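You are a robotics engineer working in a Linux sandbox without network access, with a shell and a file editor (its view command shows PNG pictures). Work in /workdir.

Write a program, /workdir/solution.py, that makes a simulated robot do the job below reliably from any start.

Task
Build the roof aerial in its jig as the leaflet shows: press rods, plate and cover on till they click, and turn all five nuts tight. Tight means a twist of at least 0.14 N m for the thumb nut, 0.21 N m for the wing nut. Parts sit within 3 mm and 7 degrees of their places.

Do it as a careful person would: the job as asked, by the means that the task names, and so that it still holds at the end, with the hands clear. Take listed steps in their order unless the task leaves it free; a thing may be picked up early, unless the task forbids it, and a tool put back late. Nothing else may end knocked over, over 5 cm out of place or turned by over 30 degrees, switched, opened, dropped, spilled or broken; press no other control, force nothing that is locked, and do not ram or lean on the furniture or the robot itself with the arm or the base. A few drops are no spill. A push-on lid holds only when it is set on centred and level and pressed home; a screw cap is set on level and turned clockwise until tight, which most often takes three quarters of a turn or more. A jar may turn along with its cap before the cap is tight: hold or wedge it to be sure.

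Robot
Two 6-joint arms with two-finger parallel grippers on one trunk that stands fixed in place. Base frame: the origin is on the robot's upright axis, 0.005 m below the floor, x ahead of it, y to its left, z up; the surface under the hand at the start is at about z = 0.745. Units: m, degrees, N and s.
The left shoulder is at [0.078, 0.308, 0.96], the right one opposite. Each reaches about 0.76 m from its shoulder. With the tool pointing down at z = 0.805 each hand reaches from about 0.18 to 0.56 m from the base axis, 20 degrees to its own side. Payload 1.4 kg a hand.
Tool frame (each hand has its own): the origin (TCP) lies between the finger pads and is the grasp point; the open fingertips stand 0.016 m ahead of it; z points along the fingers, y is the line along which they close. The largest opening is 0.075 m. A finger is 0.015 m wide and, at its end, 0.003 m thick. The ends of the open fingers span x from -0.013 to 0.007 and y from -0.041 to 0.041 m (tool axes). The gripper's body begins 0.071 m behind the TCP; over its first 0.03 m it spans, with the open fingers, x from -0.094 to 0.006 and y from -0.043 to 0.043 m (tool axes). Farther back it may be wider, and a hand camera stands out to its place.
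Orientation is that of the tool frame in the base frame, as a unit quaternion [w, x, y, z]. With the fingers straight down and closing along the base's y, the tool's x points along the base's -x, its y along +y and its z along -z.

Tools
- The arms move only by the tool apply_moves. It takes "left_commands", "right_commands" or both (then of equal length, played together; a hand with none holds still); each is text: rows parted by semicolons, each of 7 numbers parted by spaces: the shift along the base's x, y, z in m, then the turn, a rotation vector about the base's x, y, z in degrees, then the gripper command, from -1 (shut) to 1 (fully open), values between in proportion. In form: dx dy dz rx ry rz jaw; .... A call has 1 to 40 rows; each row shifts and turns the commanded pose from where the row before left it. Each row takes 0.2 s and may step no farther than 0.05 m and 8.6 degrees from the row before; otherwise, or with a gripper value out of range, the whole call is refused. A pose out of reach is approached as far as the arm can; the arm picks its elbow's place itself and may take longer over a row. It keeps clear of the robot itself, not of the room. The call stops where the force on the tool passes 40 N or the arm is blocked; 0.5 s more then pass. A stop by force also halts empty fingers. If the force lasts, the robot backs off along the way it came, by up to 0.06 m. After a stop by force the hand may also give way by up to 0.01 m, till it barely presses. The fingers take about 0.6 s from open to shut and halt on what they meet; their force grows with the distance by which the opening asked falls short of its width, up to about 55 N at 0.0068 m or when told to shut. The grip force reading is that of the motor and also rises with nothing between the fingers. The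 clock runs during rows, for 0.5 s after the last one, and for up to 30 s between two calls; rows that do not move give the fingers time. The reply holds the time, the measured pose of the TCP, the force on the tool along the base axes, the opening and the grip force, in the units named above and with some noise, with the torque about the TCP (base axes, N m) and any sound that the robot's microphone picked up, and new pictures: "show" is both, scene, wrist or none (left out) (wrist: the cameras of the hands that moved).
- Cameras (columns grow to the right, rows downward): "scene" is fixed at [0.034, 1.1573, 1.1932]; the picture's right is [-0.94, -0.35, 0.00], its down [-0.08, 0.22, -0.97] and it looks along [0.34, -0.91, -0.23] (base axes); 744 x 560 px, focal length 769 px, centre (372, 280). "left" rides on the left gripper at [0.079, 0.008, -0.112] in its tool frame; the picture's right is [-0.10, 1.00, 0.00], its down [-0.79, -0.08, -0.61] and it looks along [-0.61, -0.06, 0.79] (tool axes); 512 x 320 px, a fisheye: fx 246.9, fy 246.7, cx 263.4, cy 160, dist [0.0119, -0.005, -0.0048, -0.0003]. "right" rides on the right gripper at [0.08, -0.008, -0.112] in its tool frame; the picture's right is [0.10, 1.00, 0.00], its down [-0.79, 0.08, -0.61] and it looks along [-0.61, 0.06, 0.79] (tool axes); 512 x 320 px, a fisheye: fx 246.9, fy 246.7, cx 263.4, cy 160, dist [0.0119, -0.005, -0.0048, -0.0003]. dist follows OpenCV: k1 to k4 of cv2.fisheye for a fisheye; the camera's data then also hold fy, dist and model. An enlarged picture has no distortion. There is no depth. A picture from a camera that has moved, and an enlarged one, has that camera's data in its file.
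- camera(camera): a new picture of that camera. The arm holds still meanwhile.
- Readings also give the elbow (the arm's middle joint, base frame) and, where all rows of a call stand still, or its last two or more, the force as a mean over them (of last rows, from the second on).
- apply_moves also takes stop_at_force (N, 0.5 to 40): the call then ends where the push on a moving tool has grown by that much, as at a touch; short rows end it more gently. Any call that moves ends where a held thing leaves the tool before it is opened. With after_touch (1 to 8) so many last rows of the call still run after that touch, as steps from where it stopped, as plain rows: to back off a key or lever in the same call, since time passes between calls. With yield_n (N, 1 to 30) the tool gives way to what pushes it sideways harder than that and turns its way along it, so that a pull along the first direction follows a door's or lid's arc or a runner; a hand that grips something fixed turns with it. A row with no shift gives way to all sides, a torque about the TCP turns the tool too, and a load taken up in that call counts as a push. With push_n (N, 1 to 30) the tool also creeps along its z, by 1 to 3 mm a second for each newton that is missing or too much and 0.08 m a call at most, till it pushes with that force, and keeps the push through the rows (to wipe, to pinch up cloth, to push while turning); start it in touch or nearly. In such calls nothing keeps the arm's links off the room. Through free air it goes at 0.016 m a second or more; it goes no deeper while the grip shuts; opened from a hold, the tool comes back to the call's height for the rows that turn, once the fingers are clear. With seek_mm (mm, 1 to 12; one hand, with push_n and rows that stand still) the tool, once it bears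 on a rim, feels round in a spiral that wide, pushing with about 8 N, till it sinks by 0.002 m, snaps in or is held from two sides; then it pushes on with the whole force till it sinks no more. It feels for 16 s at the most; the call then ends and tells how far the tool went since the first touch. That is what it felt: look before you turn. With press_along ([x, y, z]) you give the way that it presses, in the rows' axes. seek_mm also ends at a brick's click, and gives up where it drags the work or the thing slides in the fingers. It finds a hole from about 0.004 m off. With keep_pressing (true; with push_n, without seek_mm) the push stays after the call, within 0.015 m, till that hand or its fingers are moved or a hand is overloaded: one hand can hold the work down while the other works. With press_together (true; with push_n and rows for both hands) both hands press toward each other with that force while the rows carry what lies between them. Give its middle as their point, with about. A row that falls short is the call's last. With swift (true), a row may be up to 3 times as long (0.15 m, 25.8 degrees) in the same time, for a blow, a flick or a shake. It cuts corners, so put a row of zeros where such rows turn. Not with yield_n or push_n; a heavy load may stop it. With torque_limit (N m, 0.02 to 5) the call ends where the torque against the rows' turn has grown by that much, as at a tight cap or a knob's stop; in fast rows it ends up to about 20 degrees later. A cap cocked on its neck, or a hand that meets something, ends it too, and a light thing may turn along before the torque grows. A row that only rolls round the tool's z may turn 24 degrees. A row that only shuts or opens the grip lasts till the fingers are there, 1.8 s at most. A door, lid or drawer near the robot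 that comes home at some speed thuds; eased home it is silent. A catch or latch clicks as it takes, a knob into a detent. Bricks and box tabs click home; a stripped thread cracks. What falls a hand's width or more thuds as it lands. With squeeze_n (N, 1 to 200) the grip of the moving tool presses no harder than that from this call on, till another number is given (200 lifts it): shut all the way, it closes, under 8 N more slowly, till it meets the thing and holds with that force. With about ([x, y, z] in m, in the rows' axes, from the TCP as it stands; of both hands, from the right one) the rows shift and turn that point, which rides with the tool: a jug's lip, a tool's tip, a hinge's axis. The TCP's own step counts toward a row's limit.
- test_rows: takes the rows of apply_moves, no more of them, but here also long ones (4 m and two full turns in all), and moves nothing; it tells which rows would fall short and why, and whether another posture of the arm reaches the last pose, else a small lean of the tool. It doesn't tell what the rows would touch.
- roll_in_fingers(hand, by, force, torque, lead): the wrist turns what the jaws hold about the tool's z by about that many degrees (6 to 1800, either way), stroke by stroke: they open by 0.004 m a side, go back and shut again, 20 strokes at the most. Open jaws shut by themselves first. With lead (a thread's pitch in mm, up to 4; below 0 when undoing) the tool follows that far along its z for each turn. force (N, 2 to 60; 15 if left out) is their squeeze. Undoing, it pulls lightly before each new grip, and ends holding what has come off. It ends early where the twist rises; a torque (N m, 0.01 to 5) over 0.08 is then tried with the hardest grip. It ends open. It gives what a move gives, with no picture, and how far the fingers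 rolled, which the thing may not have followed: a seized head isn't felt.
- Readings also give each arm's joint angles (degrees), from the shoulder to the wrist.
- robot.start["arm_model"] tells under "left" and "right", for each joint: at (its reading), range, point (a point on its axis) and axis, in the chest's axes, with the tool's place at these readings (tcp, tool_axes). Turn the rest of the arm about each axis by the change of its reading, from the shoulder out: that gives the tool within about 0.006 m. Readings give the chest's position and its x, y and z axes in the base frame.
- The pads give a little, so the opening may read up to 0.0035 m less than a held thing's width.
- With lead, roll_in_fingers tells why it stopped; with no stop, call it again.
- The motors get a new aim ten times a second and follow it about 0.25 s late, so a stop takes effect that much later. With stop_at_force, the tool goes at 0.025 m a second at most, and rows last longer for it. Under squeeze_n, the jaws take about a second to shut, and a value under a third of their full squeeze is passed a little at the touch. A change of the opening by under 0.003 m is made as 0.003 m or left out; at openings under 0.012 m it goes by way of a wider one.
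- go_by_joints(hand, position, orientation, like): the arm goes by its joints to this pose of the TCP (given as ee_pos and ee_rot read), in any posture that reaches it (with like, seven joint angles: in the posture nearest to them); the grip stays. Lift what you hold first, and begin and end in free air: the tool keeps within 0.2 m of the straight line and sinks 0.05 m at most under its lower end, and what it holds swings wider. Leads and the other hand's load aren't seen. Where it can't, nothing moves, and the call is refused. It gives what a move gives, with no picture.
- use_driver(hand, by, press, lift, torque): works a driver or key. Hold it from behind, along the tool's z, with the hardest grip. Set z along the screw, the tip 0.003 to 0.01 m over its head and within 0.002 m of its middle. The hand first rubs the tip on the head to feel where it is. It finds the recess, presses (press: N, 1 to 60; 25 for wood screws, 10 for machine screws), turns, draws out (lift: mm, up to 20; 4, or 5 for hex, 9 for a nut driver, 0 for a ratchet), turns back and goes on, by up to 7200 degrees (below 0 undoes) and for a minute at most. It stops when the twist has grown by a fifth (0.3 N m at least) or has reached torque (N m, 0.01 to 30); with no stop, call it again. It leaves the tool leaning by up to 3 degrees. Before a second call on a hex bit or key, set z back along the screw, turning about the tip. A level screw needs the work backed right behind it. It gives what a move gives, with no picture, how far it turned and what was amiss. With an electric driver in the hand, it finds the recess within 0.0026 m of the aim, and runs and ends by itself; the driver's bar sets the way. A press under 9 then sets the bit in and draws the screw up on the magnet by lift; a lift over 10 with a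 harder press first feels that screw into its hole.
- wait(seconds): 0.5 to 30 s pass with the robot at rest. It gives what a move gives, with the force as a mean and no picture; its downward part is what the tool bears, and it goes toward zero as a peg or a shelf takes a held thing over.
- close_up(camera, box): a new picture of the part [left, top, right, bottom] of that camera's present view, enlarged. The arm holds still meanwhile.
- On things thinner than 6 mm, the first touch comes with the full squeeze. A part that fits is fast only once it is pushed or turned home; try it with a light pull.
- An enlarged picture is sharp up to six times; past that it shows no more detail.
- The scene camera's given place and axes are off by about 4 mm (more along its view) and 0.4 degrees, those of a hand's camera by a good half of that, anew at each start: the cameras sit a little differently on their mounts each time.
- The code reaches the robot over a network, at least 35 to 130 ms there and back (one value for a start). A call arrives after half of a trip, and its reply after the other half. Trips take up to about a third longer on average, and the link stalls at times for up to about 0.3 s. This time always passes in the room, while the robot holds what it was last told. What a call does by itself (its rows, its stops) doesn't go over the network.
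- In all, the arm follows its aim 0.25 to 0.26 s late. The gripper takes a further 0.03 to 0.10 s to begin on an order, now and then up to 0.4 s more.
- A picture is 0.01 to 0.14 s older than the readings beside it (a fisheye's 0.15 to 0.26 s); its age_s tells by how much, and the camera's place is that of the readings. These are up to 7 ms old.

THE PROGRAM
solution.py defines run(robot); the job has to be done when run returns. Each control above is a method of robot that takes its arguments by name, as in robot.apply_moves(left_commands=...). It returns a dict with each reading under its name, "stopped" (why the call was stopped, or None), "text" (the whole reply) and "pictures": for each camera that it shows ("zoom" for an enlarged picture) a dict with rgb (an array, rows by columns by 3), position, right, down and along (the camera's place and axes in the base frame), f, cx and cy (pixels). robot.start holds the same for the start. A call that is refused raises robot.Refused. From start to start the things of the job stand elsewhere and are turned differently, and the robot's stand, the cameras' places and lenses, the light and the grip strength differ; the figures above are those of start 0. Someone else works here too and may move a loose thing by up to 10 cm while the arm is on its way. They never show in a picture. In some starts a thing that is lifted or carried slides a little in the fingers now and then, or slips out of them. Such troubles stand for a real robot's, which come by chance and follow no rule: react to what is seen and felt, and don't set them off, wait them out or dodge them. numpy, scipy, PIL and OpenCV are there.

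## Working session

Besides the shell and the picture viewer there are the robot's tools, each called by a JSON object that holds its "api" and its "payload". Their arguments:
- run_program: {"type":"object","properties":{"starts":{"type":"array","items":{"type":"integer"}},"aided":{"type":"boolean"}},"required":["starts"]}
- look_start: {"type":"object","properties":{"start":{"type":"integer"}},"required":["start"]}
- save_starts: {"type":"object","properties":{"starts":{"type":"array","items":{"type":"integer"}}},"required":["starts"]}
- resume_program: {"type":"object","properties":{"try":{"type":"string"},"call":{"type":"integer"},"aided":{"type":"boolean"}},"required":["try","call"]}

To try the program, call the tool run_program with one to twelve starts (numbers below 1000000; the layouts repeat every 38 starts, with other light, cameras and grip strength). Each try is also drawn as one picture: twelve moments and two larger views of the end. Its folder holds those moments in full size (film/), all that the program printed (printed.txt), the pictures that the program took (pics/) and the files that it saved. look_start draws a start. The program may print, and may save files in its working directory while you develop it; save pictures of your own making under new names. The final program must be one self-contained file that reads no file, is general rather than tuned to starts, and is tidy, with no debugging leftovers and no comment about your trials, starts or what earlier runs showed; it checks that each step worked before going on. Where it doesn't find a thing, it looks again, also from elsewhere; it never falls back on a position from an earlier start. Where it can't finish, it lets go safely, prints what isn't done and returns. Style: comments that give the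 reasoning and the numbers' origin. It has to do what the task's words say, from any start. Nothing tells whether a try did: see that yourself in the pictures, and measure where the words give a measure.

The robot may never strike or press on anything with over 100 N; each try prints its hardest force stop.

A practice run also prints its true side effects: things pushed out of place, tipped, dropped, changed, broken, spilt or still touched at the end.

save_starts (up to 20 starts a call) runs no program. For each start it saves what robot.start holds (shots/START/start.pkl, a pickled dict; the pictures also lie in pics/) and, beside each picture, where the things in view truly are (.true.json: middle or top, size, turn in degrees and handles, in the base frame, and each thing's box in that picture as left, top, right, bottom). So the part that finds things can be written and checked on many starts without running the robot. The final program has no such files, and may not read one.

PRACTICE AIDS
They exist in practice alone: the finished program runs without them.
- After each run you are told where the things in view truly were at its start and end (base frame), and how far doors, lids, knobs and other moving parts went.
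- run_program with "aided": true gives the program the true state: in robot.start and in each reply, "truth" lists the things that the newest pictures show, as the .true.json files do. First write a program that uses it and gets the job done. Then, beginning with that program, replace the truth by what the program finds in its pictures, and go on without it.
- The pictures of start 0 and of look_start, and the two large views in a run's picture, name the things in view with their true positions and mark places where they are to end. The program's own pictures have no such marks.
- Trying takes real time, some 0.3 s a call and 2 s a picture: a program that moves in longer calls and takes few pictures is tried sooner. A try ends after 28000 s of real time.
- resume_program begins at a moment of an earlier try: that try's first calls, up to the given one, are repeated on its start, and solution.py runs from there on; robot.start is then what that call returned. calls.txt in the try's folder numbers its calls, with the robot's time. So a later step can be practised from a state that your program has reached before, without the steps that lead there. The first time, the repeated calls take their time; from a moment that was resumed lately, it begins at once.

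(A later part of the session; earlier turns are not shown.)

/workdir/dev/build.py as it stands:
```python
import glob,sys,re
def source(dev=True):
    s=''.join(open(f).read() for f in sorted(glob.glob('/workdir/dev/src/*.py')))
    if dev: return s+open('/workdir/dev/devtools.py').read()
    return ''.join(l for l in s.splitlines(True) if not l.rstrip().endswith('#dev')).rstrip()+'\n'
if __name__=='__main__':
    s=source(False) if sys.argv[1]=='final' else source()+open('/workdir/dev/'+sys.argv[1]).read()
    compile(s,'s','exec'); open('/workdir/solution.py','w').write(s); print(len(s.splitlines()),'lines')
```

```bash
cd /workdir/dev; cat src/80_handle.py src/90_job.py
```

```text
# ----------------------------------------------------------------------------
# Taking parts up and letting them go
# ----------------------------------------------------------------------------

class Handler(Surveyor):
    def lose(self, thing, why):
        if thing.holder:
            self.let_go(thing)
        thing.known, self.lost = False, thing
        raise Mishap(why)

    def find_again(self, arm, thing):
        if not self.spot_again(arm, thing):
            self.lose(thing, "it has moved")

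    def see_how_it_lies(self, arm, thing):
        """Measures a part that the hand has just left, from elsewhere if it doesn't show from here."""
        if not self.spot_again(arm, thing):
            self.find_again(self.view_afresh(thing), thing)

    def pick(self, thing, move):
        arm, grip = move.arm, move.grip
        planner = Planner(self, thing)
        back = shift(0, 0, -STANDOFF)
        P = thing.pose()
        opening, _ = planner.opening(arm, P, grip)
        self.tried += [P @ grip.T] + [move.target @ grip.T] * int(move.final)
        # If the aerial hides the part from over the grip, it is measured against the jig from elsewhere.
        hidden = (self.screened(arm, P @ grip.T @ back, thing.middle(), thing) > 0.3 and thing.kind.is_round
                  and self.aim_camera(thing.middle(), 210, [arm], thing))
        for _ in range(3):
            before = P @ grip.T
            if hidden:
                self.sight_jig(arm, thing.middle(), 80)
            else:
                arm.opening = opening
                self.travel(arm, before @ back)
            self.find_again(arm, thing)
            P = thing.kind.nearest(thing.pose(), P)
            thing.place.reset(thing.place.estimate() @ (inv(thing.pose()) @ P), about(0, 0))
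            change = as_six(inv(before) @ P @ grip.T)
            if (norm(change[3:]) > 20 or norm(change[:3]) > 25
                    or self.clearance(P @ grip.T, opening, planner.cloud, -99) < -1.5):
                raise Mishap("it lies otherwise than it seemed")
            if hidden or norm(change[:2]) < 6:
                break
        if hidden:
            arm.opening = opening
            self.travel(arm, P @ grip.T @ back)
            self.sight_jig(arm, thing.middle(), 80)
            P = thing.pose()
        # A picture tells a part's distance least well, so after a miss the fingers go deeper.
        T = P @ grip.T
        T = shift(0, 0, -np.clip(at(T, hand_points(round(opening)))[:, 2].min(), 0, 1.5 * min(thing.misses, 3))) @ T
        arm.glide(T @ shift(0, 0, -14))
        arm.settle(T @ shift(0, 0, -14), (arm.opening - grip.width) / 2 - 1.5, 3)
        arm.glide(T, pace=7)
        arm.settle(T, 1.3, 1.0, tries=3)
        arm.jaws(0)
        DEV.say("   gap", arm.gap, grip.width, arm.reply[arm.side + "_grasp_force"])  #dev
        thing.misses = thing.misses + 1 if arm.gap < EMPTY else 0
        if not arm.grips(grip):
            arm.jaws(grip.width + 10)
            arm.glide(T @ back)
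            thing.place.loosen(thing.level_spread(STRAY))
            raise Mishap("the fingers missed it")
        # Closing, the fingers draw the part to their middle and square it up.
        hold = inv(arm.pose()) @ P
        hold[1, 3] -= at(hold @ grip.T, Z * 10)[1]
        thing.holder, arm.held, arm.grip = arm, thing, grip
        if thing.kind.propped:
            self.rests = np.r_[self.rests, at(P, thing.shape.cloud[::5])]
        thing.place.reset(hold, covariance([1, 0.5, 1, 1.5, 2, 1.5], inv(hold) @ shift(0, 0, 10)))
        self.lift(arm)
        self.measure_hold(thing)

    def lift(self, arm):
        """Draws the hand and what it holds away from all else."""
        T = arm.pose(arm.goal)
        way = self.way_out(T, arm.gap if arm.held else arm.opening, self.cloud(), arm.held)
        if not way:
            self.let_go(arm.held, 3)
            self.lift(arm)
            raise Mishap("held like this, it can't be drawn out")
        first, last = way
        DEV.say("   lift", first, last)  #dev
        if norm(first) > 4:
            # In one go, the soft arm would cut the corner.
            arm.glide(shift(*first) @ T)
        arm.glide(shift(*first) @ T, shift(*last) @ T)

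    def push_out(self, thing):
        """Pushes a part that no grip reaches into the open, with the shut fingers."""
        arm, T, way = Planner(self, thing).next_push()
        DEV.say("push", arm.side, as_six(T), way)  #dev
        arm.opening = 0
        self.travel(arm, T @ shift(0, 0, -15))
        self.sight_jig(arm, thing.middle(), 80)
        arm.glide(T, pace=7, touching=True)
        arm.glide(shift(*way) @ T, pace=5, touching=True)
        thing.place.reset(shift(*way - 4 * unit(way)) @ thing.pose(), 4 * thing.level_spread(STRAY))
        self.lift(arm)
        self.see_how_it_lies(arm, thing)

    def let_go(self, thing, side=5):
        arm = thing.holder
        thing.place.reset(arm.tool() @ thing.place.estimate(), about(0.5, 1))
        thing.holder = arm.held = None
        arm.jaws(arm.gap + 1.5 + 2 * side)

    def set_down(self, thing, target):
        """Puts the held part on the mat; if it leans a little, it rocks upright."""
        arm, kind = thing.holder, thing.kind

        def tool(height):
            return shift(0, 0, height) @ target @ inv(thing.place.value)

        self.travel(arm, tool(25))
        sure = self.measure_hold(thing)
        arm.glide(tool(6))
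        if sure:
            arm.glide(tool(0), touching=True)
            arm.settle(tool(0), 4, 0.8, tries=2)
        DEV.rel("down", thing, target)  #dev
        self.let_go(thing)
        lean = angle(Z, target[2, :3])
        rocked = turn(unit(np.cross(Z, target[2, :3])) * lean * (lean < 80))
        thing.place.reset(kind.grounded(target @ rocked), about(0, 0))
        thing.place.loosen(thing.level_spread(STRAY))
        arm.glide(arm.pose(arm.goal) @ shift(0, 0, -12), shift(0, 0, 12) @ arm.pose(arm.goal) @ shift(0, 0, -STANDOFF))
        self.see_how_it_lies(arm, thing)



# ----------------------------------------------------------------------------
# The job
# ----------------------------------------------------------------------------

class Job(Screwer):
    def loose(self, step):
        return [t for t in self.parts if t.kind.name == step.kind and t.known and not t.fitted]

    def seats(self, step):
        """The poses in which the hand may let go of a step's part."""
        kind = self.kinds[step.kind]
        seat = shift(0, 0, step.entry - 3 if step.finish == "screw" else 2) @ step.seat
        return [seat @ turn(Z * a) for a in range(0, 360, 15 if kind.is_round else 360 // kind.order)]

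    def clear_away(self, thing, coming, step):
        """Moves a part aside now if, after the coming steps, it would be harder to get at."""
        for _ in range(3):
            planner = Planner(self, thing, self.seats(step), coming)
            later, _ = planner.next_move()
            # What lies under the aerial is also hard to see.
            above = planner.cloud[planner.cloud[:, 2] > BOOM_TOP + 2]
            later += 1.5 * (norm((above - thing.middle())[:, :2], axis=1).min() < 20)
            now, move = planner.next_move(early=True) if later > 3 else (np.inf, None)
            if not now < later - 0.3:
                break
            self.pick(thing, move)
            self.set_down(thing, move.target)

    def make_room(self, steps):
        """Sees to the loose parts near the first of these steps, before its part roofs them over."""
        roof = KDTree(at(steps[0].seat, self.kinds[steps[0].kind].shape.cloud)[:, :2])
        for k, step in {step.kind: (k, step) for k, step in enumerate(steps) if step.kind != steps[0].kind}.values():
            for thing in self.loose(step):
                if not thing.handy and roof.query(thing.middle()[:2])[0] < 130:
                    self.clear_away(thing, steps[:k], step)
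                    thing.handy = True

    def fetch(self, step):
        """Gets a part for the step into a grip that can seat it; returns it and its seat."""
        things, seats = self.loose(step), self.seats(step)
        # One that lies askew on the seat is in the way of any other.
        things = [t for t in things if (self.misfit(t, step.seat)[:2] < 20).all()] or things
        for attempt in range(8):
            plans = [(Planner(self, thing, seats).next_move(), thing) for thing in things]
            (_, move), thing = min(plans, key=lambda plan: plan[0][0])
            if not move and attempt % 2:
                self.push_out(thing)
                continue
            if not move:
                # Before it is pushed about, it is made sure how it lies.
                self.find_again(self.view_afresh(thing), thing)
                continue
            self.pick(thing, move)
            if move.final:
                return thing, step.seat @ turn(Z * bearing((inv(step.seat) @ move.target)[:3, 0]))
            self.set_down(thing, move.target)
            things = [thing]
        raise Mishap("it doesn't come to lie handily")

    def is_on(self, thing, step):
        """Whether a part has got past the top of its stud or the boom."""
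        most = [3, step.entry - 2 if step.finish == "screw" else 4.5, 8]
        return thing.threaded or (self.misfit(thing, step.seat) < most).all()

    def do_step(self, step):
        # What two presses don't get home has caught on something, and is set on anew.
        thing = next((t for t in self.loose(step) if self.is_on(t, step) and (t.presses < 2 or self.latched())), None)
        if not thing:
            thing, seat = self.fetch(step)
            thing.presses = 0
            self.heard.clear()
            self.insert(thing, seat, step)
            self.withdraw(thing.holder, thing, seat)
            if not self.is_on(thing, step) and not self.latched():
                raise Mishap("it sits askew")
        if step.finish == "press" and not self.latched():
            thing.presses += 1
            self.withdraw(self.press(thing), thing, step.seat)
            if not self.latched():
                raise Mishap("it hasn't clicked")
        if step.finish == "screw":
            self.screw(thing, step.seat)
        thing.fitted, thing.highest = True, step.seat[2, 3] + 1
        self.heard.clear()
        DEV.say("DONE", step.kind, self.misfit(thing, step.seat))  #dev

    def empty_hands(self):
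        """Puts down what a hand still holds, or notes where it fell."""
        for arm in self.arms:
            thing = arm.held
            if thing and arm.gap < EMPTY:
                self.lose(thing, "it has fallen")
            if thing:
                self.set_down(thing, Planner(self, thing).nearest_spot())

    def take_step(self, steps):
        """Does the first of these steps, starting over after each mishap."""
        step, self.tried, self.eyes = steps[0], [], []
        for _ in range(20):
            try:
                self.empty_hands()
                if not self.surveyed:
                    self.search()
                    self.surveyed = True
                if self.lost:
                    self.search(self.lost.kind, self.lost)
                    self.lost = None
                if not self.loose(step):
                    self.search(self.kinds[step.kind])
                if not self.loose(step):
                    raise GiveUp(f"the {step.kind} isn't to be found")
                self.make_room(steps)
                return self.do_step(step)
            # A picture with next to nothing in it can leave the sums without an answer.
            except (Mishap, ValueError) as mishap:
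                print(f"At the {step.kind}: {mishap}.")
                DEV.say("MISHAP", mishap, "" if isinstance(mishap, Mishap) else __import__("traceback").format_exc())  #dev
        raise GiveUp(f"the {step.kind} went wrong again and again")

    def lower_here(self, arm):
        """The last resort for a part that can't be carried off: it is lowered onto what is beneath."""
        if arm.held:
            points, cloud = at(arm.held.pose(), arm.held.shape.cloud), self.cloud()
            beneath = cloud[KDTree(points[:, :2]).query(cloud[:, :2])[0] < 10, 2].max(initial=0)
            arm.glide(shift(0, 0, min(beneath + 3 - points[:, 2].min(), 0)) @ arm.pose(), touching=True)
            self.let_go(arm.held)
            self.lift(arm)

    def leave(self):
        """Puts down what the hands hold, and takes them clear."""
        for action in [self.empty_hands] * 2 + [functools.partial(act, arm) for act in (self.lower_here, self.park)
                                                for arm in self.arms]:
            try:
                action()
            except (GiveUp, Mishap, self.robot.Refused) as why:
                print(f"On leaving: {why}.")


def run(robot):
    job, steps = Job(robot), list(STEPS)
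    try:
        job.find_jig()
        while steps:
            job.take_step(steps)
            steps.pop(0)
        print("The aerial is built.")
    except (GiveUp, Mishap, robot.Refused) as why:
        print(f"Stopping: {why}. Not done:", ", ".join(step.kind for step in steps))
    job.leave()
```

```bash
cd /workdir/dev; cat src/85_build.py src/87_screw.py; cat t87.py; cat off.py; cat ed.py
```

```text
# ----------------------------------------------------------------------------
# Fitting the parts
# ----------------------------------------------------------------------------

# Where to aim after a part has caught on its stud's top: the same again, then round about.
RETRIES = [0 * X] * 3 + [level(a) * (0.8 + a / 1500) for a in range(0, 1200, 137)]


class Builder(Handler):
    def sight_seat(self, arm, thing, seat):
        """Measures the aerial and the part in the same picture, so that the arm's errors drop out."""
        points = np.r_[at(thing.pose(), thing.shape.corners), [seat[:3, 3] + Y * 55 * s for s in SIDES]]
        picture = self.close_up(arm, points)
        near = [t for t in self.parts if t.fitted and t is not thing and abs(t.middle() - seat[:3, 3])[1] < 60]
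        landmarks = [self.jig] + sorted(near, key=lambda t: abs(t.shape.radius - 50))[:3]
        found = list(itertools.islice((t for t in landmarks if self.measure(arm, picture, t)), 3))
        self.unseen = 0 if found else self.unseen + 1
        if self.unseen > 8:
            raise GiveUp("the aerial isn't in its jig any more")
        return self.measure(arm, picture, thing)

    def insert(self, thing, seat, step):
        """Brings the held part over its seat, and down as far as it goes by itself."""
        arm, entry = thing.holder, step.entry
        # A nut slides down to where the thread begins.
        lowest = entry - 5 if step.finish == "screw" else 1

        def tool(offset):
            return shift(*offset) @ seat @ inv(thing.place.value)

        def sight():
            if not (arm.grips(arm.grip) and (self.sight_seat(arm, thing, seat) or self.measure_hold(thing))):
                raise Mishap("it has shifted in the fingers")
            q = arm.angles(tool(Z * entry))
            if (q < LOWEST).any() or (q > HIGHEST).any() or angle((thing.place.value @ arm.grip.T)[:3, 2], Z) > 15:
                raise Mishap("held like this, it can't be set on straight")

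        def height():
            return (thing.pose() - seat)[2, 3]

        def sink(offset, heights):
            # Once the part is past its entry, it is only friction that stops the arm short.
            for way in (heights, [heights[-1] - 1.5]):
                arm.bear_down([tool(offset + Z * h) for h in [*way, way[-1]]],
                              [0] * len(way) + [1.5], thing.place.value[:3, 3])
                DEV.rel("sink %.0f" % way[-1], thing, seat)  #dev
                if not heights[-1] + 2.8 < height() < entry - 1:
                    break
            return height() < heights[-1] + 2.8

        self.travel(arm, tool(Z * max(entry + 16, 32)))
        sight()
        for attempt, offset in enumerate(RETRIES):
            arm.glide(tool(offset + Z * (entry + 4)))
            sight()
            DEV.rel("seen", thing, seat)  #dev
            arm.settle(tool(offset + Z * (entry + 2.5)), 0.45, 1.3, [thing.place.value[:3, 3]], tries=5)
            if norm((thing.pose() - seat)[:2, 3]) > 6:
                raise Mishap("something keeps it from its seat")
            # Short rows, as the joints break loose one after another and a long one would swerve.
            if sink(offset, entry + np.array([1.7, 0.9, 0.1, -0.8, -2, -3.5, -5])):
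                if entry - 5 <= lowest or sink(offset, np.linspace(entry - 5, lowest, int(entry / 4) + 1)[1:]):
                    return
                # Stopped again this far down, it is held up by the fingertips, and will drop the rest.
                if attempt and height() < min(entry - 8, 7):
                    return
            elif thing.kind.is_round and height() > entry + 2:
                # A picture tells a small part's distance least well; the height at which it caught tells more.
                ray = thing.place.value[:3, 3] - arm.mount.value[:3, 3]
                farther = min(height() - entry - 1, 3) / -(arm.pose()[2, :3] @ ray)
                thing.place.value = shift(*ray * np.clip(farther, 0, 0.035)) @ thing.place.value
            arm.glide(shift(0, 0, max(entry + 7 - height(), 7)) @ arm.pose(), touching=True)
            if attempt > 1 and self.clearance(tool(Z * (lowest + 3)), arm.gap, self.cloud()) < 0:
                raise Mishap("held like this, the fingers are in its way")
        raise Mishap("it doesn't go on")

    def misfit(self, thing, seat):
        """How far a part is beside and above its seat, and how far turned; round ones may only tilt."""
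        P = thing.pose()
        off = thing.middle() - at(seat, thing.shape.middle)
        turned = angle(P[:3, 2], Z) if thing.kind.is_round else norm(rotvec(inv(thing.kind.nearest(seat, P)) @ P))
        return np.array([norm(off[:2]), abs(off[2]), turned])

    def confirm(self, arm, thing, seat):
        """Measures a part on the aerial, from elsewhere if it doesn't show from here."""
        thing.place.loosen(thing.level_spread([0.7, 0.7, 3, 2, 2, 2]))
        if not self.sight_seat(arm, thing, seat):
            views = (self.aim_camera(thing.middle(), far, [a], thing) for far in (220, 300) for a in self.arms)
            if not any(a and self.sight_seat(a, thing, seat) for a in views):
                self.lose(thing, "it isn't on the aerial")
        DEV.rel("end", thing, seat)  #dev

    def withdraw(self, arm, thing, seat):
        """Takes the hand off a part on the aerial, and measures how that sits."""
        if thing.holder:
            self.let_go(thing)
        self.lift(arm)
        self.confirm(arm, thing, seat)

    def latched(self):
        return [sound for sound in self.heard if sound in ("snap", "click", "pop")][-1:] in (["snap"], ["click"])

    def press(self, thing):
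        """Presses on the middle of a part with the shut fingers, harder and harder till it clicks."""
        top = at(thing.pose(), Z * thing.shape.boxes[0, 1, 2])
        cloud, options = self.cloud(), []
        cloud = cloud[(cloud[:, 2] > top[2] + 3) | (norm(cloud - top, axis=1) > 25)]
        # The hand leans a little, so that it is known which corner of the fingertips bears.
        for arm, yaw, lean in itertools.product(self.arms, range(0, 360, 15), (-30, -18, -8, 8, 18, 30)):
            corner = np.array([6.5 if lean < 0 else -5, 0, FINGERTIP])
            T = shift(*top) @ turn(Z * yaw) @ turn(Y * (180 + lean)) @ shift(*-corner)
            options.append((self.reach_cost(arm, T) + self.reach_cost(arm, shift(0, 0, 30) @ T)
                            + (lean / 40) ** 2, arm, T, corner))
        for cost, arm, T, corner in sorted(options, key=lambda option: option[0]):
            if np.isfinite(cost) and min(self.clearance(T, 0, cloud), self.elbow_room(arm, T, cloud)) > 3:
                break
        else:
            raise GiveUp("no finger reaches the " + thing.kind.name)
        arm.opening = 0
        self.travel(arm, shift(0, 0, 16) @ T)
        self.sight_seat(arm, thing, thing.pose())
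        arm.glide(shift(0, 0, 5) @ T)
        arm.settle(shift(0, 0, 5) @ T, 1.2, 3, [corner], tries=3)
        arm.glide(T, touching=True)
        arm.bear_down([shift(0, 0, -2) @ T] * 2, [2, 4], corner)
        T = arm.pose()
        # Push fits take up to about 25 N; a call stops by itself at 40 N.
        for force in range(10, 38, 3):
            if not arm.bear_down([T], [force], corner) or self.latched():
                break
        DEV.say("   pressed", force, self.heard, at(arm.pose(), corner) - top, arm.reply[arm.side + "_wrist_force"])  #dev
        if not arm.adrift:
            arm.bear_down([T] * 3, [force * 0.6, force * 0.3, 0], corner)
        arm.glide(shift(0, 0, 10) @ T, touching=True)
        return arm


# ----------------------------------------------------------------------------
# Turning the nuts
# ----------------------------------------------------------------------------

# A stroke begins with the nut at yaw, and depth is how far the fingers then reach below its top.
Stroke = namedtuple("Stroke", "arm grip yaw length depth")
FINGER_ROOM = 9  # how much wider than a nut the fingers open
TIGHT = {"thumb nut": 0.14, "wing nut": 0.21}  # N m, from the task
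LEAD = 0.9 / 360  # mm for a degree; the threads are M5 and M6
MOST_TURNS = 12  # nearly twice what a thread is long
ANY_YAW = [0.3, 0.3, 1, 0.3, 0.3, 36]  # a spread that takes in every turn of a wing nut


class Screwer(Builder):
    def strokes(self, thing, seat, deeper=0):
        """All clockwise turns of a nut on its seat that the arms have room for."""
        cloud, yaws = self.cloud(but=thing), np.arange(0, -360, -10)
        # The fingertips pass over what is low.
        cloud = cloud[(norm(cloud - seat[:3, 3], axis=1) < 200) & (cloud[:, 2] > seat[2, 3] + 12.5 - 2 * deeper)]
        for arm, grip in itertools.product(self.arms, thing.kind.twists):
            grip = grip._replace(T=shift(0, 0, -deeper) @ grip.T)
            poses = np.array([seat @ turn(Z * yaw) @ grip.T for yaw in yaws])
            depth = thing.shape.corners[:, 2].max() - at(grip.T, FINGER.corners)[:, 2].min()
            costs = self.reach_cost(arm, poses) + self.reach_cost(arm, shift(0, 0, depth + 16) @ poses)
            free = [np.isfinite(cost) and self.clearance(T, grip.width + FINGER_ROOM, cloud) > 2
                    and self.elbow_room(arm, T, cloud) > 0 for cost, T in zip(costs, poses)]
            for k in np.flatnonzero(free):
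                yield Stroke(arm, grip, yaws[k], 10 * (np.argmin(np.roll(free, -k)) - 1), depth)

    def askew(self, thing, stroke):
        """How far the fingers would be turned from the nut's wings, as a share of what they bear.

        The blades are wide enough for wing tips 16 degrees askew; closing on the hub, they square the wings up.
        They had better be a little behind: ahead of the tips, their squeeze would undo the nut.
        """
        turned = wrap(stroke.yaw - 3 - bearing(thing.pose()[:3, 0]), 360 / thing.kind.order)
        return abs(turned) / (16 if stroke.grip.width > 30 else 24)

    def best_stroke(self, thing, strokes):
        """The stroke that turns farthest from how the nut stands."""
        def merit(stroke):
            askew = self.askew(thing, stroke)
            return (stroke.length - 25 * askew ** 2 - 1000 * (askew > 0.8 or stroke.length < 20)
                    - 0.5 * angle(stroke.grip.T[:3, 2], -Z) - 50 * stroke.grip.cost)

        return max(strokes, key=merit)

    def take_nut(self, thing, seat, strokes):
        """Grips the nut on its stud for the best of the strokes, and returns that."""
        def tool(height):
            P = thing.pose()
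            return shift(*P[:2, 3], max(P[2, 3], seat[2, 3]) + height) @ turn(Z * stroke.yaw) @ stroke.grip.T

        for attempt in range(5):
            stroke = self.best_stroke(thing, strokes)
            arm = stroke.arm
            DEV.say("stroke", arm.side, stroke.yaw, stroke.length, stroke.grip.width, angle(stroke.grip.T[:3, 2], -Z))  #dev
            arm.opening = stroke.grip.width + FINGER_ROOM
            self.travel(arm, tool(stroke.depth + 9))
            if not self.sight_seat(arm, thing, seat) and not attempt:
                thing.place.loosen(ANY_YAW)
                self.confirm(arm, thing, seat)
            elif self.askew(thing, stroke) < 1.1:
                break
        DEV.rel("nut", thing, seat)  #dev
        arm.settle(tool(stroke.depth + 6), 2.5, 6, tries=2)
        arm.glide(tool(0), pace=6, touching=True)
        arm.settle(tool(0), 3, 2, tries=3, touching=True)
        DEV.say("    down", at(arm.pose(), Z * 16) - at(tool(0), Z * 16), arm.reply[arm.side + "_wrist_force"])  #dev
        arm.jaws(0)
        if not arm.grips(stroke.grip):
            self.leave_nut(arm, thing, stroke)
            raise Mishap("the fingers missed the nut")
        return stroke

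    def twist(self, arm, thing, angles, **options):
        """Turns the hand about the nut's axis; returns how far it got and the torque that it then bears."""
        T, axis = arm.pose(), thing.pose()[:3, 3]
        # The aerial weighs under 3 N and lies loose in the jig, so the hand keeps it down.
        arm.bear_down([shift(0, 0, -a * LEAD) @ turn_about(axis, Z * -a) @ T for a in angles],
                      [2] * len(angles), at(inv(T), axis), **options)
        turned = (-rotvec(arm.pose() @ inv(T))[2] + 20) % 360 - 20
        thing.place.reset(thing.place.estimate() @ turn(Z * -turned) @ shift(0, 0, -turned * LEAD), about(0, 0))
        force, torque = arm.reply[arm.side + "_wrist_force"], arm.reply[arm.side + "_ft_torque"]
        torque = (torque + np.cross(arm.pose()[:3, 3] - axis, force) / 1000)[2]
        DEV.say("    twist", angles[-1], turned, at(arm.pose() @ inv(T), axis) - axis, force, "Mz", torque, arm.gap)  #dev
        return turned, torque

    def leave_nut(self, arm, thing, stroke):
        # Fingers that have lost their grip may have left the nut turned any way.
        thing.place.loosen([0, 0, 0.5, 0.1, 0.1, 8] if arm.grips(stroke.grip) else ANY_YAW)
        arm.jaws(stroke.grip.width + FINGER_ROOM)
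        arm.glide(shift(0, 0, stroke.depth + 14) @ arm.pose(), touching=True)

    def tighten(self, arm, thing, room, enough):
        """Turns on in small steps, within room degrees; tells whether the torque stayed above enough."""
        torques, turned = [0], room
        # It is no use once the wrist is at its stop, or the fingers have slid off.
        while min(room, turned) > 0.5 and arm.gap > EMPTY and len(torques) < 16:
            turned, torque = self.twist(arm, thing, [8])
            room -= turned
            torques.append(torque)
            if min(torques[-2:]) > enough or torque > 1.35 * enough:
                return True
        return False

    def screw(self, thing, seat):
        """Runs a nut down its stud, and tightens it."""
        tight = TIGHT[thing.kind.name]
        strokes = last_strokes = list(self.strokes(thing, seat))
        if thing.kind.name == "thumb nut":
            # When it is nearly down, a fingertip could catch on the balun's core, which would feel like a tight nut.
            # The last strokes therefore keep beside the core, where the fingers can also take more of the rim.
            last_strokes = list(self.strokes(thing, seat, 2.5))
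        if not last_strokes:
            raise GiveUp("no hand has room to turn the " + thing.kind.name)
        # The stud tells where the nut is; the pictures then need only tell how high, and how it is turned.
        P = thing.pose()
        thing.place.reset(shift(*seat[:2, 3], P[2, 3]) @ turn(Z * bearing(P[:3, 0])), [0.4, 0.4, 1.5, 0.5, 0.5, 3])
        thing.threaded = True
        idle = [0.06]  # the torques read while it runs freely: the joints' friction
        total = stalls = 0
        while total < MOST_TURNS * 360 and len(idle) < 100:
            if stalls or self.misfit(thing, seat)[1] < 2:
                strokes = last_strokes
            stroke = self.take_nut(thing, seat, strokes)
            arm = stroke.arm
            turned, torque = self.twist(arm, thing, eased(stroke.length // 24 + 2) * stroke.length,
                                        swift=True, torque_limit=tight)
            total += turned
            idle.append(torque)
            # Half as much again as is asked for, since a reading scatters by 0.04 N m.
            enough = max(np.median(idle), 0.06) + 1.5 * tight
            done = ((turned < stroke.length - 8 or torque > enough - tight / 2)
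                    and self.tighten(arm, thing, stroke.length + 8 - turned, enough))
            self.leave_nut(arm, thing, stroke)
            if DEV.fast and len(idle) > (3 if thing.kind.order > 2 else 2): return  #dev
            if "crack" in self.heard:
                raise GiveUp("a thread has stripped")
            if done:
                self.sight_seat(arm, thing, seat)
                DEV.rel("tight", thing, seat)  #dev
                # A finger that meets something raises the torque too, so a nut that looks high is tried again.
                stalls += 1
                if strokes is last_strokes and (self.misfit(thing, seat)[1] < 1.5 or stalls > 3):
                    return
        raise Mishap("the nut doesn't get tight")

from off import *
b=loaded('057_start20/state_x*'); log,meas=pickle.load(open('/workdir/runs/057_start20/log.pkl','rb'))
a=b.arms[1]; e=[l for l in log if l['call']==919][0]; t=a.held
t.place.value=t.place.value@turn(Y*0)
a.goal=e['first']; a.motors=e['first']+a.play
for tilt in (-22,0,22):
    keep=t.place.value.copy(); t.place.value=turn_about(Z*10,Y*tilt)@keep
    way,m=Pathfinder(b,a,e['goal']).way(); qs=[q for p,r in zip([a.goal,*way],way) for q in np.linspace(p,r,30)]
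    print(tilt,len(way),m,'up',round(angle((a.pose(qs[0])@t.place.value)[:3,2],Z)),'part-backdrop',min(BACKDROP.distance(at(a.pose(q)@t.place.value,t.shape.corners)).min() for q in qs).round(1),'hand',min(BACKDROP.distance(at(a.pose(q),hand_points(27))).min() for q in qs).round(1))
import os
os.environ['OPENBLAS_NUM_THREADS']='1'
import build,glob,json
open('/tmp/dev_%d.py'%os.getpid(),'w').write(build.source())
exec(compile(build.source(),'/tmp/dev_%d.py'%os.getpid(),'exec'))
from types import SimpleNamespace as NS
_k=[]
_mk=make_kinds
def make_kinds():
    if not _k: _k.append(_mk())
    return _k[0]
def offline(s,cls=None):
    st=pickle.load(open(f'/workdir/shots/{s}/start.pkl','rb'))
    tr=list({(t['name'],tuple(t['centre'])):t for f in glob.glob(f'/workdir/shots/{s}/pics/*.true.json') for t in json.load(open(f))['things']}.values())
    b=(cls or Bench)(NS(start=st)); J=truth_jig(tr); b.stand.value=J
    for k,T in truth_poses(b.kinds,tr,J):
        t=next(t for t in b.parts if t.kind is k and not t.known); t.known=True; t.place.value=k.grounded(T) if abs(at(T,k.shape.corners)[:,2].min())<1.5 else T
    return b
def loaded(f):
    f=glob.glob('/workdir/runs/'+f)[0]; b=Job(NS(start=pickle.load(open('/workdir/shots/0/start.pkl','rb')))); DEV.load(b,f); return b
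def sub(f,a,b,n=1):
    import glob
    f=(glob.glob('/workdir/dev/src/'+f+'*') or ['/workdir/dev/'+f])[0]
    s=open(f).read(); assert s.count(a)==n,(f,a,s.count(a)); open(f,'w').write(s.replace(a,b))
def between(f,a,b,new):
    import glob
    f=(glob.glob('/workdir/dev/src/'+f+'*') or ['/workdir/dev/'+f])[0]
    s=open(f).read(); assert s.count(a)==1,(f,a,s.count(a)); i=s.index(a); j=s.index(b,i+1) if b else len(s); open(f,'w').write(s[:i]+new+s[j:])
```

```bash
cd /workdir/dev; cat src/55_kinds.py
```

```text
# ----------------------------------------------------------------------------
# The kinds of part: how each can lie, and how it can be gripped
# ----------------------------------------------------------------------------

# The parts' colours, as their chroma less the mat's.
RED, YELLOW, BLUE, GREY = (-1.25, -0.05), (-0.5, -0.7), (-0.12, 0.45), None


def has_colour(tint, colour):
    return (unit(tint) @ unit(np.array(colour)) > 0.9) & (norm(tint, axis=-1) > 0.55 * norm(colour))


def leans_to(tint, colour):
    """Whether a tint lies off grey towards this colour more than any other; glare doesn't change that."""
    along = (tint + TEAL) @ unit(np.array([colour, RED, YELLOW, BLUE, (0, 0)]) + TEAL).T
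    return along[..., 0] >= along.max(-1).clip(0.15) - 1e-6


# T is the tool's pose in the part's axes. fits: it may seat the part. squirms: closing may turn the part.
Grip = namedtuple("Grip", "T width cost fits squirms", defaults=[False, False])


def pinches(centre, across, depths, width, rolls=(0,), pitches=range(-180, 180, 10), cost=0.0, fits=35,
            sideways=(0,)):
    """Grips that close along across, the fingertips some depth beyond centre.

    They are pitched about the closing line, rolled out of it and shifted sideways. Those
    within fits degrees of upright may also put the part in its place.
    """
    centre, across = np.array(centre, float), unit(np.array(across, float))
    side = unit(np.cross(Z, across)) if abs(across[2]) < 0.999 else Y
    for s, depth, roll, pitch, x in itertools.product(SIDES, depths, rolls, pitches, sideways):
        T = shift(*centre) @ rotation_of([s * side, s * across, np.cross(side, across)])
        T = T @ turn(Y * pitch) @ turn(X * roll) @ shift(x, 0, depth - FINGERTIP)
        awkward = cost + abs(roll) / 30 + 0.3 * depths.index(depth)
        yield Grip(T, width, awkward, angle(T[:3, 2], -Z) < fits)


def from_below(centre, across, width):
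    """Slanting grips for turning over a part that lies upside down."""
    return pinches(centre, across, (2,), width, pitches=[s * a for s in SIDES for a in range(130, 155, 5)], cost=0.8)


def by_corner(grip):
    """The grip shifted so that a leaning blade bears near its lowest corner."""
    return grip._replace(T=grip.T @ shift(np.clip(15 * grip.T[2, 0], -5, 3.5)))


class Kind:
    """order is its symmetry about z. At the start it lies upright, or in one of the turns of found.

    It may be put down upright or in the turns of rests. Put down with one of the
    leans, either way, it rocks upright.
    """

    def __init__(self, name, shape, colour, order, grips, found=(), rests=(), leans=(), propped=False, twists=()):
        self.name, self.shape, self.colour, self.order, self.propped = name, shape, colour, order, propped
        self.is_rod, self.is_round = name.endswith("rod"), name.endswith(("nut", "washer"))
        self.postures = [self.grounded(turn(r)) for r in [0 * Z, *found]]
        self.rests = [self.grounded(turn(r)) for r in [0 * Z, *rests]]
        self.leanings = [self.grounded(turn(lean * s)) for lean in leans for s in SIDES]
        if propped and shape.boxes[:, 1, 2].max() < 20:
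            # On their blocks these can be gripped below their undersides; they then fall the last bit.
            self.leanings.append(shift(0, 0, 6))
        self.grips = [g for g in map(self.closed, itertools.chain(*grips)) if g]
        self.twists = list(itertools.chain(*twists))

    def grounded(self, T):
        return shift(0, 0, -at(T, self.shape.corners)[:, 2].min()) @ T

    def tumbled(self):
        """Postures about 15 degrees apart, with every side up that looks different, but no long thing on end."""
        postures = [self.grounded(turn(level(a) * tilt))
                    for tilt in range(0, {"washer": 60, "cover": 90, "wing nut": 135}.get(self.name, 180) + 1, 15)
                    for a in np.arange(0, 360 / self.order, 90 / max(round(6 * np.sin(tilt * RAD)), 0.25))]
        return [T for T in postures if at(T, self.shape.middle)[2] < self.shape.middle[2] + 42]

    def closed(self, grip):
        """The grip centred on what lies between the blades, unless more than was meant does."""
        points = at(inv(grip.T), self.shape.cloud)
        outside = np.where(abs(points[:, 1]) < grip.width / 2 + 16, FINGER.distance(points * [1, 0, 1] + Y), np.inf)
        between = points[outside < 0, 1]
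        if len(between) and abs(np.ptp(between) - grip.width) < 3.5 and PALM.distance(points).min() > 5:
            # On their way in, the blades may land on what stands out right beside them.
            grazing = np.ptp(points[outside < 2.2, 1]) > np.ptp(between) + 4
            return Grip(grip.T @ shift(0, (between.min() + between.max()) / 2, 0), np.ptp(between),
                        grip.cost + grazing, grip.fits)

    def holding(self, T):
        """The grip that the fingers get by closing at T, if any; the likelier the part is to squirm, the dearer."""
        points = at(inv(T), np.r_[self.shape.cloud, self.shape.corners])
        outside = FINGER.solids[0].planes
        outside = outside[abs(outside[:, 1]) < 0.01]
        outside = (points @ outside[:, :3].T + outside[:, 3]).max(1)
        # It should come to the same if the blades are off by a millimetre or two.
        sure, maybe = points[outside < -2], points[outside < 1]
        if len(sure) < 2 or np.ptp(sure[:, 1]) < 6 or np.ptp(maybe[:, 1]) > WIDEST - 8:
            return None
        low, high = sure[:, 1].min(), sure[:, 1].max()
        one, other = sure[sure[:, 1] < low + 0.5, ::2], sure[sure[:, 1] > high - 0.5, ::2]
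        skew = norm(one[:, None] - other, axis=2).min() / (high - low)
        unsure = np.ptp(maybe[:, 1]) - (high - low)
        T = T @ shift(0, (low + high) / 2, 0)
        if skew < 0.7 and unsure < 3.5 and PALM.distance(at(inv(T), self.shape.cloud)).min() > 5:
            # The pads' friction is about 0.4; half of it is counted on.
            squirms = skew > 0.2 or unsure > 1.2
            shallow = np.ptp(np.r_[points[outside < -4, 1], (low + high) / 2]) < high - low - 0.3
            lever = norm(at(T, Z * 10) - self.shape.middle)
            return Grip(T, high - low, 3 + 10 * skew + 4 * squirms + 2 * shallow + lever / 30, squirms=squirms)

    def nearest(self, T, other):
        """Of the poses that look the same as T, the one turned most like another."""
        yaw = bearing((inv(T) @ other)[:3, 0])
        return T @ turn(Z * (yaw - wrap(yaw, 360 / self.order)))


def level(degrees):
    return np.array([np.cos(degrees * RAD), np.sin(degrees * RAD), 0])


def rod_kind(name, half, colour):
    grips = [pinches((0, 0, 20), X, (5.5, 4), 16),
             pinches((0, 0, 6), Y, (3.5, 1.5), 27.6, cost=0.2, fits=0)]
    for y, a in itertools.product((-26, 26, 17 - half, half - 17), range(0, 360, 10)):
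        grips.append(pinches((0, y, 19.5), level(a)[[0, 2, 1]], (4.5,), 8, cost=abs(y) / 100, fits=0,
                             pitches=np.arange(-45, 46, 15) + 180 * (a >= 180)))
    return Kind(name, rod_shape(half), colour, 2, grips, found=[Y * 90, Y * 180],
                rests=[Y * 90, Y * -90, Y * 180], leans=[Y * 12])


def make_kinds():
    rolls = (0, -8, 8, -16, 16, -24, 24)
    pitches = (-40, -30, -20, -15, -10, -5, 0, 5, 15, 30)
    kinds = [
        rod_kind("short rod", 60, RED), rod_kind("medium rod", 68, YELLOW), rod_kind("long rod", 76, BLUE),
        Kind("plate", plate_shape(), GREY, 2, [pinches((0, 0, 17), X, (4, 2), 50)],
             leans=[Y * 35, X * 70]),
        Kind("dipole", dipole_shape(), GREY, 1,
             [pinches((x, y * s, 6.5), X, (6,), width) for s in SIDES for x, y, width in ((23, 24, 7), (0, 56, 53.5))],
             leans=[Y * 55], propped=True),
        Kind("balun", balun_shape(), GREY, 2,
             [pinches((0, 0, 9), X, (3.2,), 16), pinches((0, 0, 9), Y, (3.2, 2), 11.4),
              *(from_below((0, y, 1.5), X, 24) for y in (-22, 22))],
             leans=[Y * 50, X * 75], propped=True),
        Kind("thumb nut", thumb_nut_shape(), YELLOW, 360,
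             [pinches((0, 0, 11.5), level(a), (3,), 22.4) for a in range(0, 180, 30)]
             + [from_below((0, 0, 8.5), level(a), 22.4) for a in range(0, 180, 30)],
             rests=[level(a) * 100 for a in range(0, 360, 30)], leans=[level(a) * 25 for a in range(0, 180, 30)],
             twists=[map(by_corner, pinches((0, 0, 12), X, (0,), 22.4, pitches=pitches))]),
        Kind("cover", cover_shape(), GREY, 2, [pinches((0, 0, 20), X, (8,), 50, rolls[:5])],
             rests=[X * 90, X * -90], leans=[X * 35]),
        Kind("reflector", reflector_shape(), GREY, 1,
             [pinches((-22.3, 0, 95), X, (10,), 12), pinches((4, 0, 13.4), Y, (4,), 27.8)], propped=True),
        Kind("washer", washer_shape(), GREY, 360,
             [pinches((0, 0, 2), level(a), (depth,), 23.2, cost=cost)
              for a in range(0, 180, 30) for depth, cost in ((3, 0), (1.2, 1))], propped=True),
        Kind("wing nut", wing_nut_shape(), GREY, 2,
             [pinches((0, 0, 14), X, (4, 2), 32.6), pinches((0, 0, 6), Y, (3.5,), 13.4),
              pinches((0, 0, 11), X, (3,), 32.6, cost=0.8, fits=0, sideways=(-3.5, 2.5)),
              *(pinches((0, 6.7 * s, 4.6), Z, (4,), 9.3, pitches=np.arange(-20, 21, 10) + a, cost=0.2)
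                for s in SIDES for a in (-90, 90))],
             found=[X * 88, X * 118], rests=[X * 88, X * -88], leans=[X * 25, X * 35],
             twists=[pinches((0, 0, 14), X, (3,), 32.6, pitches=pitches),
                     map(by_corner, pinches((0, 0, 7.5), Y, (3,), 13.4, pitches=pitches, cost=0.3))]),
        Kind("saddle", saddle_shape(), GREY, 2,
             [pinches((x, 0, 8), Y, (5, 2), 24, rolls) for x in (-16, 16)]
             + [from_below((x, 0, 5), Y, 24) for x in (-36, 36)],
             rests=[X * 90, X * -90], leans=[X * 45, Y * 70]),
        Kind("strap", strap_shape(), YELLOW, 2,
             [pinches((x, 0, z), Y, (7, 5), 24, rolls) for x, z in ((0, 12), (-18, 2), (18, 2))],
             rests=[X * 90, X * -90], leans=[X * 45, Y * 70], propped=True),
    ]
    return {kind.name: kind for kind in kinds}
```

```bash
cd /workdir/dev; cat w.sh s.sh; grep -n "DONE cover" /workdir/runs/057_start20/printed.txt | head; n=$(grep -n "DONE cover" /workdir/runs/057_start20/printed.txt | cut -d: -f1); sed -n "$n,\$p" /workdir/runs/057_start20/printed.txt | cut -c1-190 | head -60; grep -n "^MAT" src/*
```

```text
#!/bin/bash
# w.sh RUN FROM TO [exclude]: log between calls
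awk -v a=$2 -v b=$3 '{n=substr($1,2)+0} /^\[/ && n>=a && n<=b' /workdir/runs/$1/out.txt | grep -v "${4:-zzzz}" | sed 's/ M \[[^]]*\]//; s/  */ /g; s/ [0-9]*s w[0-9]*\]/]/' | cut -c1-190
#!/bin/bash
# s.sh RUN...: summary
for r in "$@"; do for d in /workdir/runs/$r*; do f=$d/out.txt; echo "== $(basename $d) done $(grep -c DONE $f) sinks $(grep -c ' seen ' $f) picks $(grep -c '   gap ' $f) unknown $(grep -c 'part .* False' $f) tight-swings $(grep 'swing' $f | grep -vc ' 22$')"
grep "MISHAP\|!!\|FINISHED\|Error\|GiveUp\|Refused" $f | grep -v "heard: snap'\]\|torque grew" | sed 's/  */ /g' | cut -c1-170; grep DONE $f | tr -d '[]' | awk '$(NF-2)>1.6 || $(NF)>2' ; done; done
src/25_parts.py:13:MAT = np.array([175, 468])  # the mat reaches at least this far from the jig's middlesed: -e expression #1, char 1: unknown command: ','
```

```bash
cd /workdir/dev; sed -n 1,145p src/25_parts.py | grep -n -A14 "def reflector_shape"; grep -n -B2 -A22 "^STEPS" src/25_parts.py
```

```text
113:def reflector_shape():
114-    solids = [box((-34.3, 35.8), 13.9, (11.5, 15.3)), box((-28.3, -16.3), 8.5, (15.3, 111.5), bevel=0.7)]
115-    solids += [box((-34.3, -4.1), (9.3 * s, 13.9 * s), (0, 11.5), weight=0.3) for s in SIDES]
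116-    solids += [tube((-22.4, -135, z), (-22.4, 135, z), 2.5, weight=0.3) for z in (36.4, 70.5, 104.6)]
117-    return Shape(solids, [hole((22.2, 0, 15.3), 3.6)])
118-
119-
120-def washer_shape():
121-    return Shape([tube((0, 0, 0), (0, 0, 4), 11.6)], [hole((0, 0, 4), 3.3)], spacing=1)
122-
123-
124-def wing_nut_shape():
125-    wing = [(5, 0.7), (16.3, 9.3), (16.3, 19), (11, 19), (5, 8.3)]
126-    solids = [Solid([(x * s, y, z) for x, z in wing for y in (-1.5, 1.5)]) for s in SIDES]
127-    return Shape(solids + [tube((0, 0, 0), (0, 0, 9.3), 6.7)],
25-
26-
27:STEPS = [
28-    *(step(size + " rod", 0, y, -12, 90, 12, "press")
29-      for size, y in zip(["short"] * 2 + ["medium"] * 3 + ["long"] * 2, ROD_HOLES)),
30-    step("plate", 0, PLATE_HOLE, -12, 90, 12, "press"),
31-    step("dipole", 0, PLATE_HOLE - 23.5, 5, -90, 17),
32-    step("balun", 0, PLATE_HOLE, 8, 90, 14),
33-    *(step("thumb nut", x, PLATE_HOLE, 11, 0, 11, "screw") for x in (21, -21)),
34-    step("cover", 0, PLATE_HOLE, 5, 90, 5.4, "press"),
35-    step("reflector", 0, SHORT_STUD + 22.2, -11.5, -90, 19),
36-    step("washer", 0, SHORT_STUD, 4, 0, 15),
37-    step("wing nut", 0, SHORT_STUD, 8, 0, 11, "screw"),
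38-    step("saddle", 0, np.mean(LONG_STUDS), 0, 90, 28),
39-    step("strap", 0, np.mean(LONG_STUDS), 14, 90, 14),
40-    *(step("wing nut", 0, y, 17, 0, 11, "screw") for y in LONG_STUDS),
41-]
42-
43-
44-def over_mat(points, margin=0):
45-    return (abs(points[..., :2] - [86, 5]) < np.array([264, 477]) + margin).all(-1)
46-
47-
48-def stud(x, y, bottom, top, radius):
49-    return [tube((x, y, bottom), (x, y, top - 1), radius, weight=0.5),
```

```bash
cd /workdir/dev; grep "DONE" /workdir/runs/057_start20/out.txt | tail -2; ./w.sh 057_start20 895 960 | head -70
```

```text
[858 1210s w2367] DONE thumb nut [0.3 0.3 0.2]
[891 1250s w2440] DONE cover [0.2 0.7 0.4]
[896] settle 1 [-0.5 -0.2 -0.2]
[897] gap 26.9 27.8 54.2
[897] lift [0. 0. 3.] [ 0. 0. 41.]
[899] fit 445 r reflector held sc 0.73 len 409 d [-0.4 -0.1 1.6] [ 0.3 -0.2 0.9] sur 1.74
[899] swing right 3 22
[900] !! apply_moves ['stopped in row 6 (right hand): the held thing left the tool; the commanded pose is now the measured one']
[900] MISHAP it has slipped from the fingers 
[901] MISHAP it has fallen 
[901] aim right [ -32.4 -368.3 8. ] -0.23 [-21.9 36.5 77.4 70.6 -0.9 20.1] 0.0
[902] swing right 1 22
[904] fit 446 r jig sc 0.76 len 453 d [1.1 0.1 0.2] [ 0.1 -0.1 -0.3] sur 4.0
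[906] blob 447 [ 72. -344.] 0 None [('reflector', 0.07, 232, 33, 0)]
[906] blob 448 [ 72. -344.] 1 None [('reflector', 0.08, 302, 24, 22)]
[906] blob 449 [ 72. -344.] 2 None [('reflector', 0.41, 332, 100, 32)]
[907] blob 450 [ -68. -459.] 0 None [('reflector', 0.25, 714, 86, 0)]
[907] blob 451 [ -68. -459.] 1 None [('reflector', 0.44, 639, 89, 7)]
[907] blob 452 [ -68. -459.] 2 None [('reflector', 0.63, 746, 98, 0)]
[907] aim right [ -27.2 -482.9 53.3] -0.11 [-40.9 27.9 77.5 66.2 6.4 38.8] 0.0
[907] swing right 1 22
[909] fit 453 r jig sc 0.79 len 466 d [-0.6 -0. 0.2] [-0. -0. 0.1] sur 1.12
[911] fit 454 r reflector sc 0.74 len 741 d [ 2.4 0.3 -0.6] [ 0.2 0. -0.4] sur 4.14
[911] made sure reflector True []
[911] plan reflector 10.85 right via [ -13. -429. 47.8] -> [-47.9 328.1 34.4] up 85 85 w 27.81 tip [ 0.6 0. 15.2] lean 43 43
[911] swing right 2 22
[913] fit 455 r reflector sc 0.75 len 452 d [-0.7 0.1 -1.4] [ 0. -0.2 -1.9] sur 3.73
[914] settle 0 [ 0.7 0.9 -1.2]
[915] settle 0 [ 0.4 0.2 -0.8]
[916] gap 27.1 27.81 54.0
[916] lift [0. 0. 3.] [ 0. 0. 41.]
[918] fit 456 r reflector held sc 0.75 len 297 d [-0.1 -0.2 0.5] [-0.1 -0.4 -0.1] sur 0.58
[918] swing right 3 22
[919] !! caught [-3.1 -5.8 -0.5 22.3 -6.7 -0.1]
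[921] fit 457 r reflector held sc 0.76 len 244 d [-0.7 -2.8 14.7] [15.5 -5.5 -0.6] sur 55.41
[921] swing right 3 22
[922] !! caught [-1.6 -4.6 -0.4 20. -4.2 0.2]
[924] fit 458 r reflector held sc 0.73 len 260 d [-0.5 -2.3 5.5] [ 7. -2.7 -0.5] sur 23.84
[924] swing right 1 22
[925] !! caught [-1.5 -3.7 -2.2 21.3 -4.4 0.2]
[927] fit 459 r reflector held sc 0.68 len 263 d [-0. -0.3 0.6] [ 0.7 -0.4 -0.1] sur 2.55
[927] MISHAP the arm is stopped on its way 
[927] Traceback (most recent call last):
```

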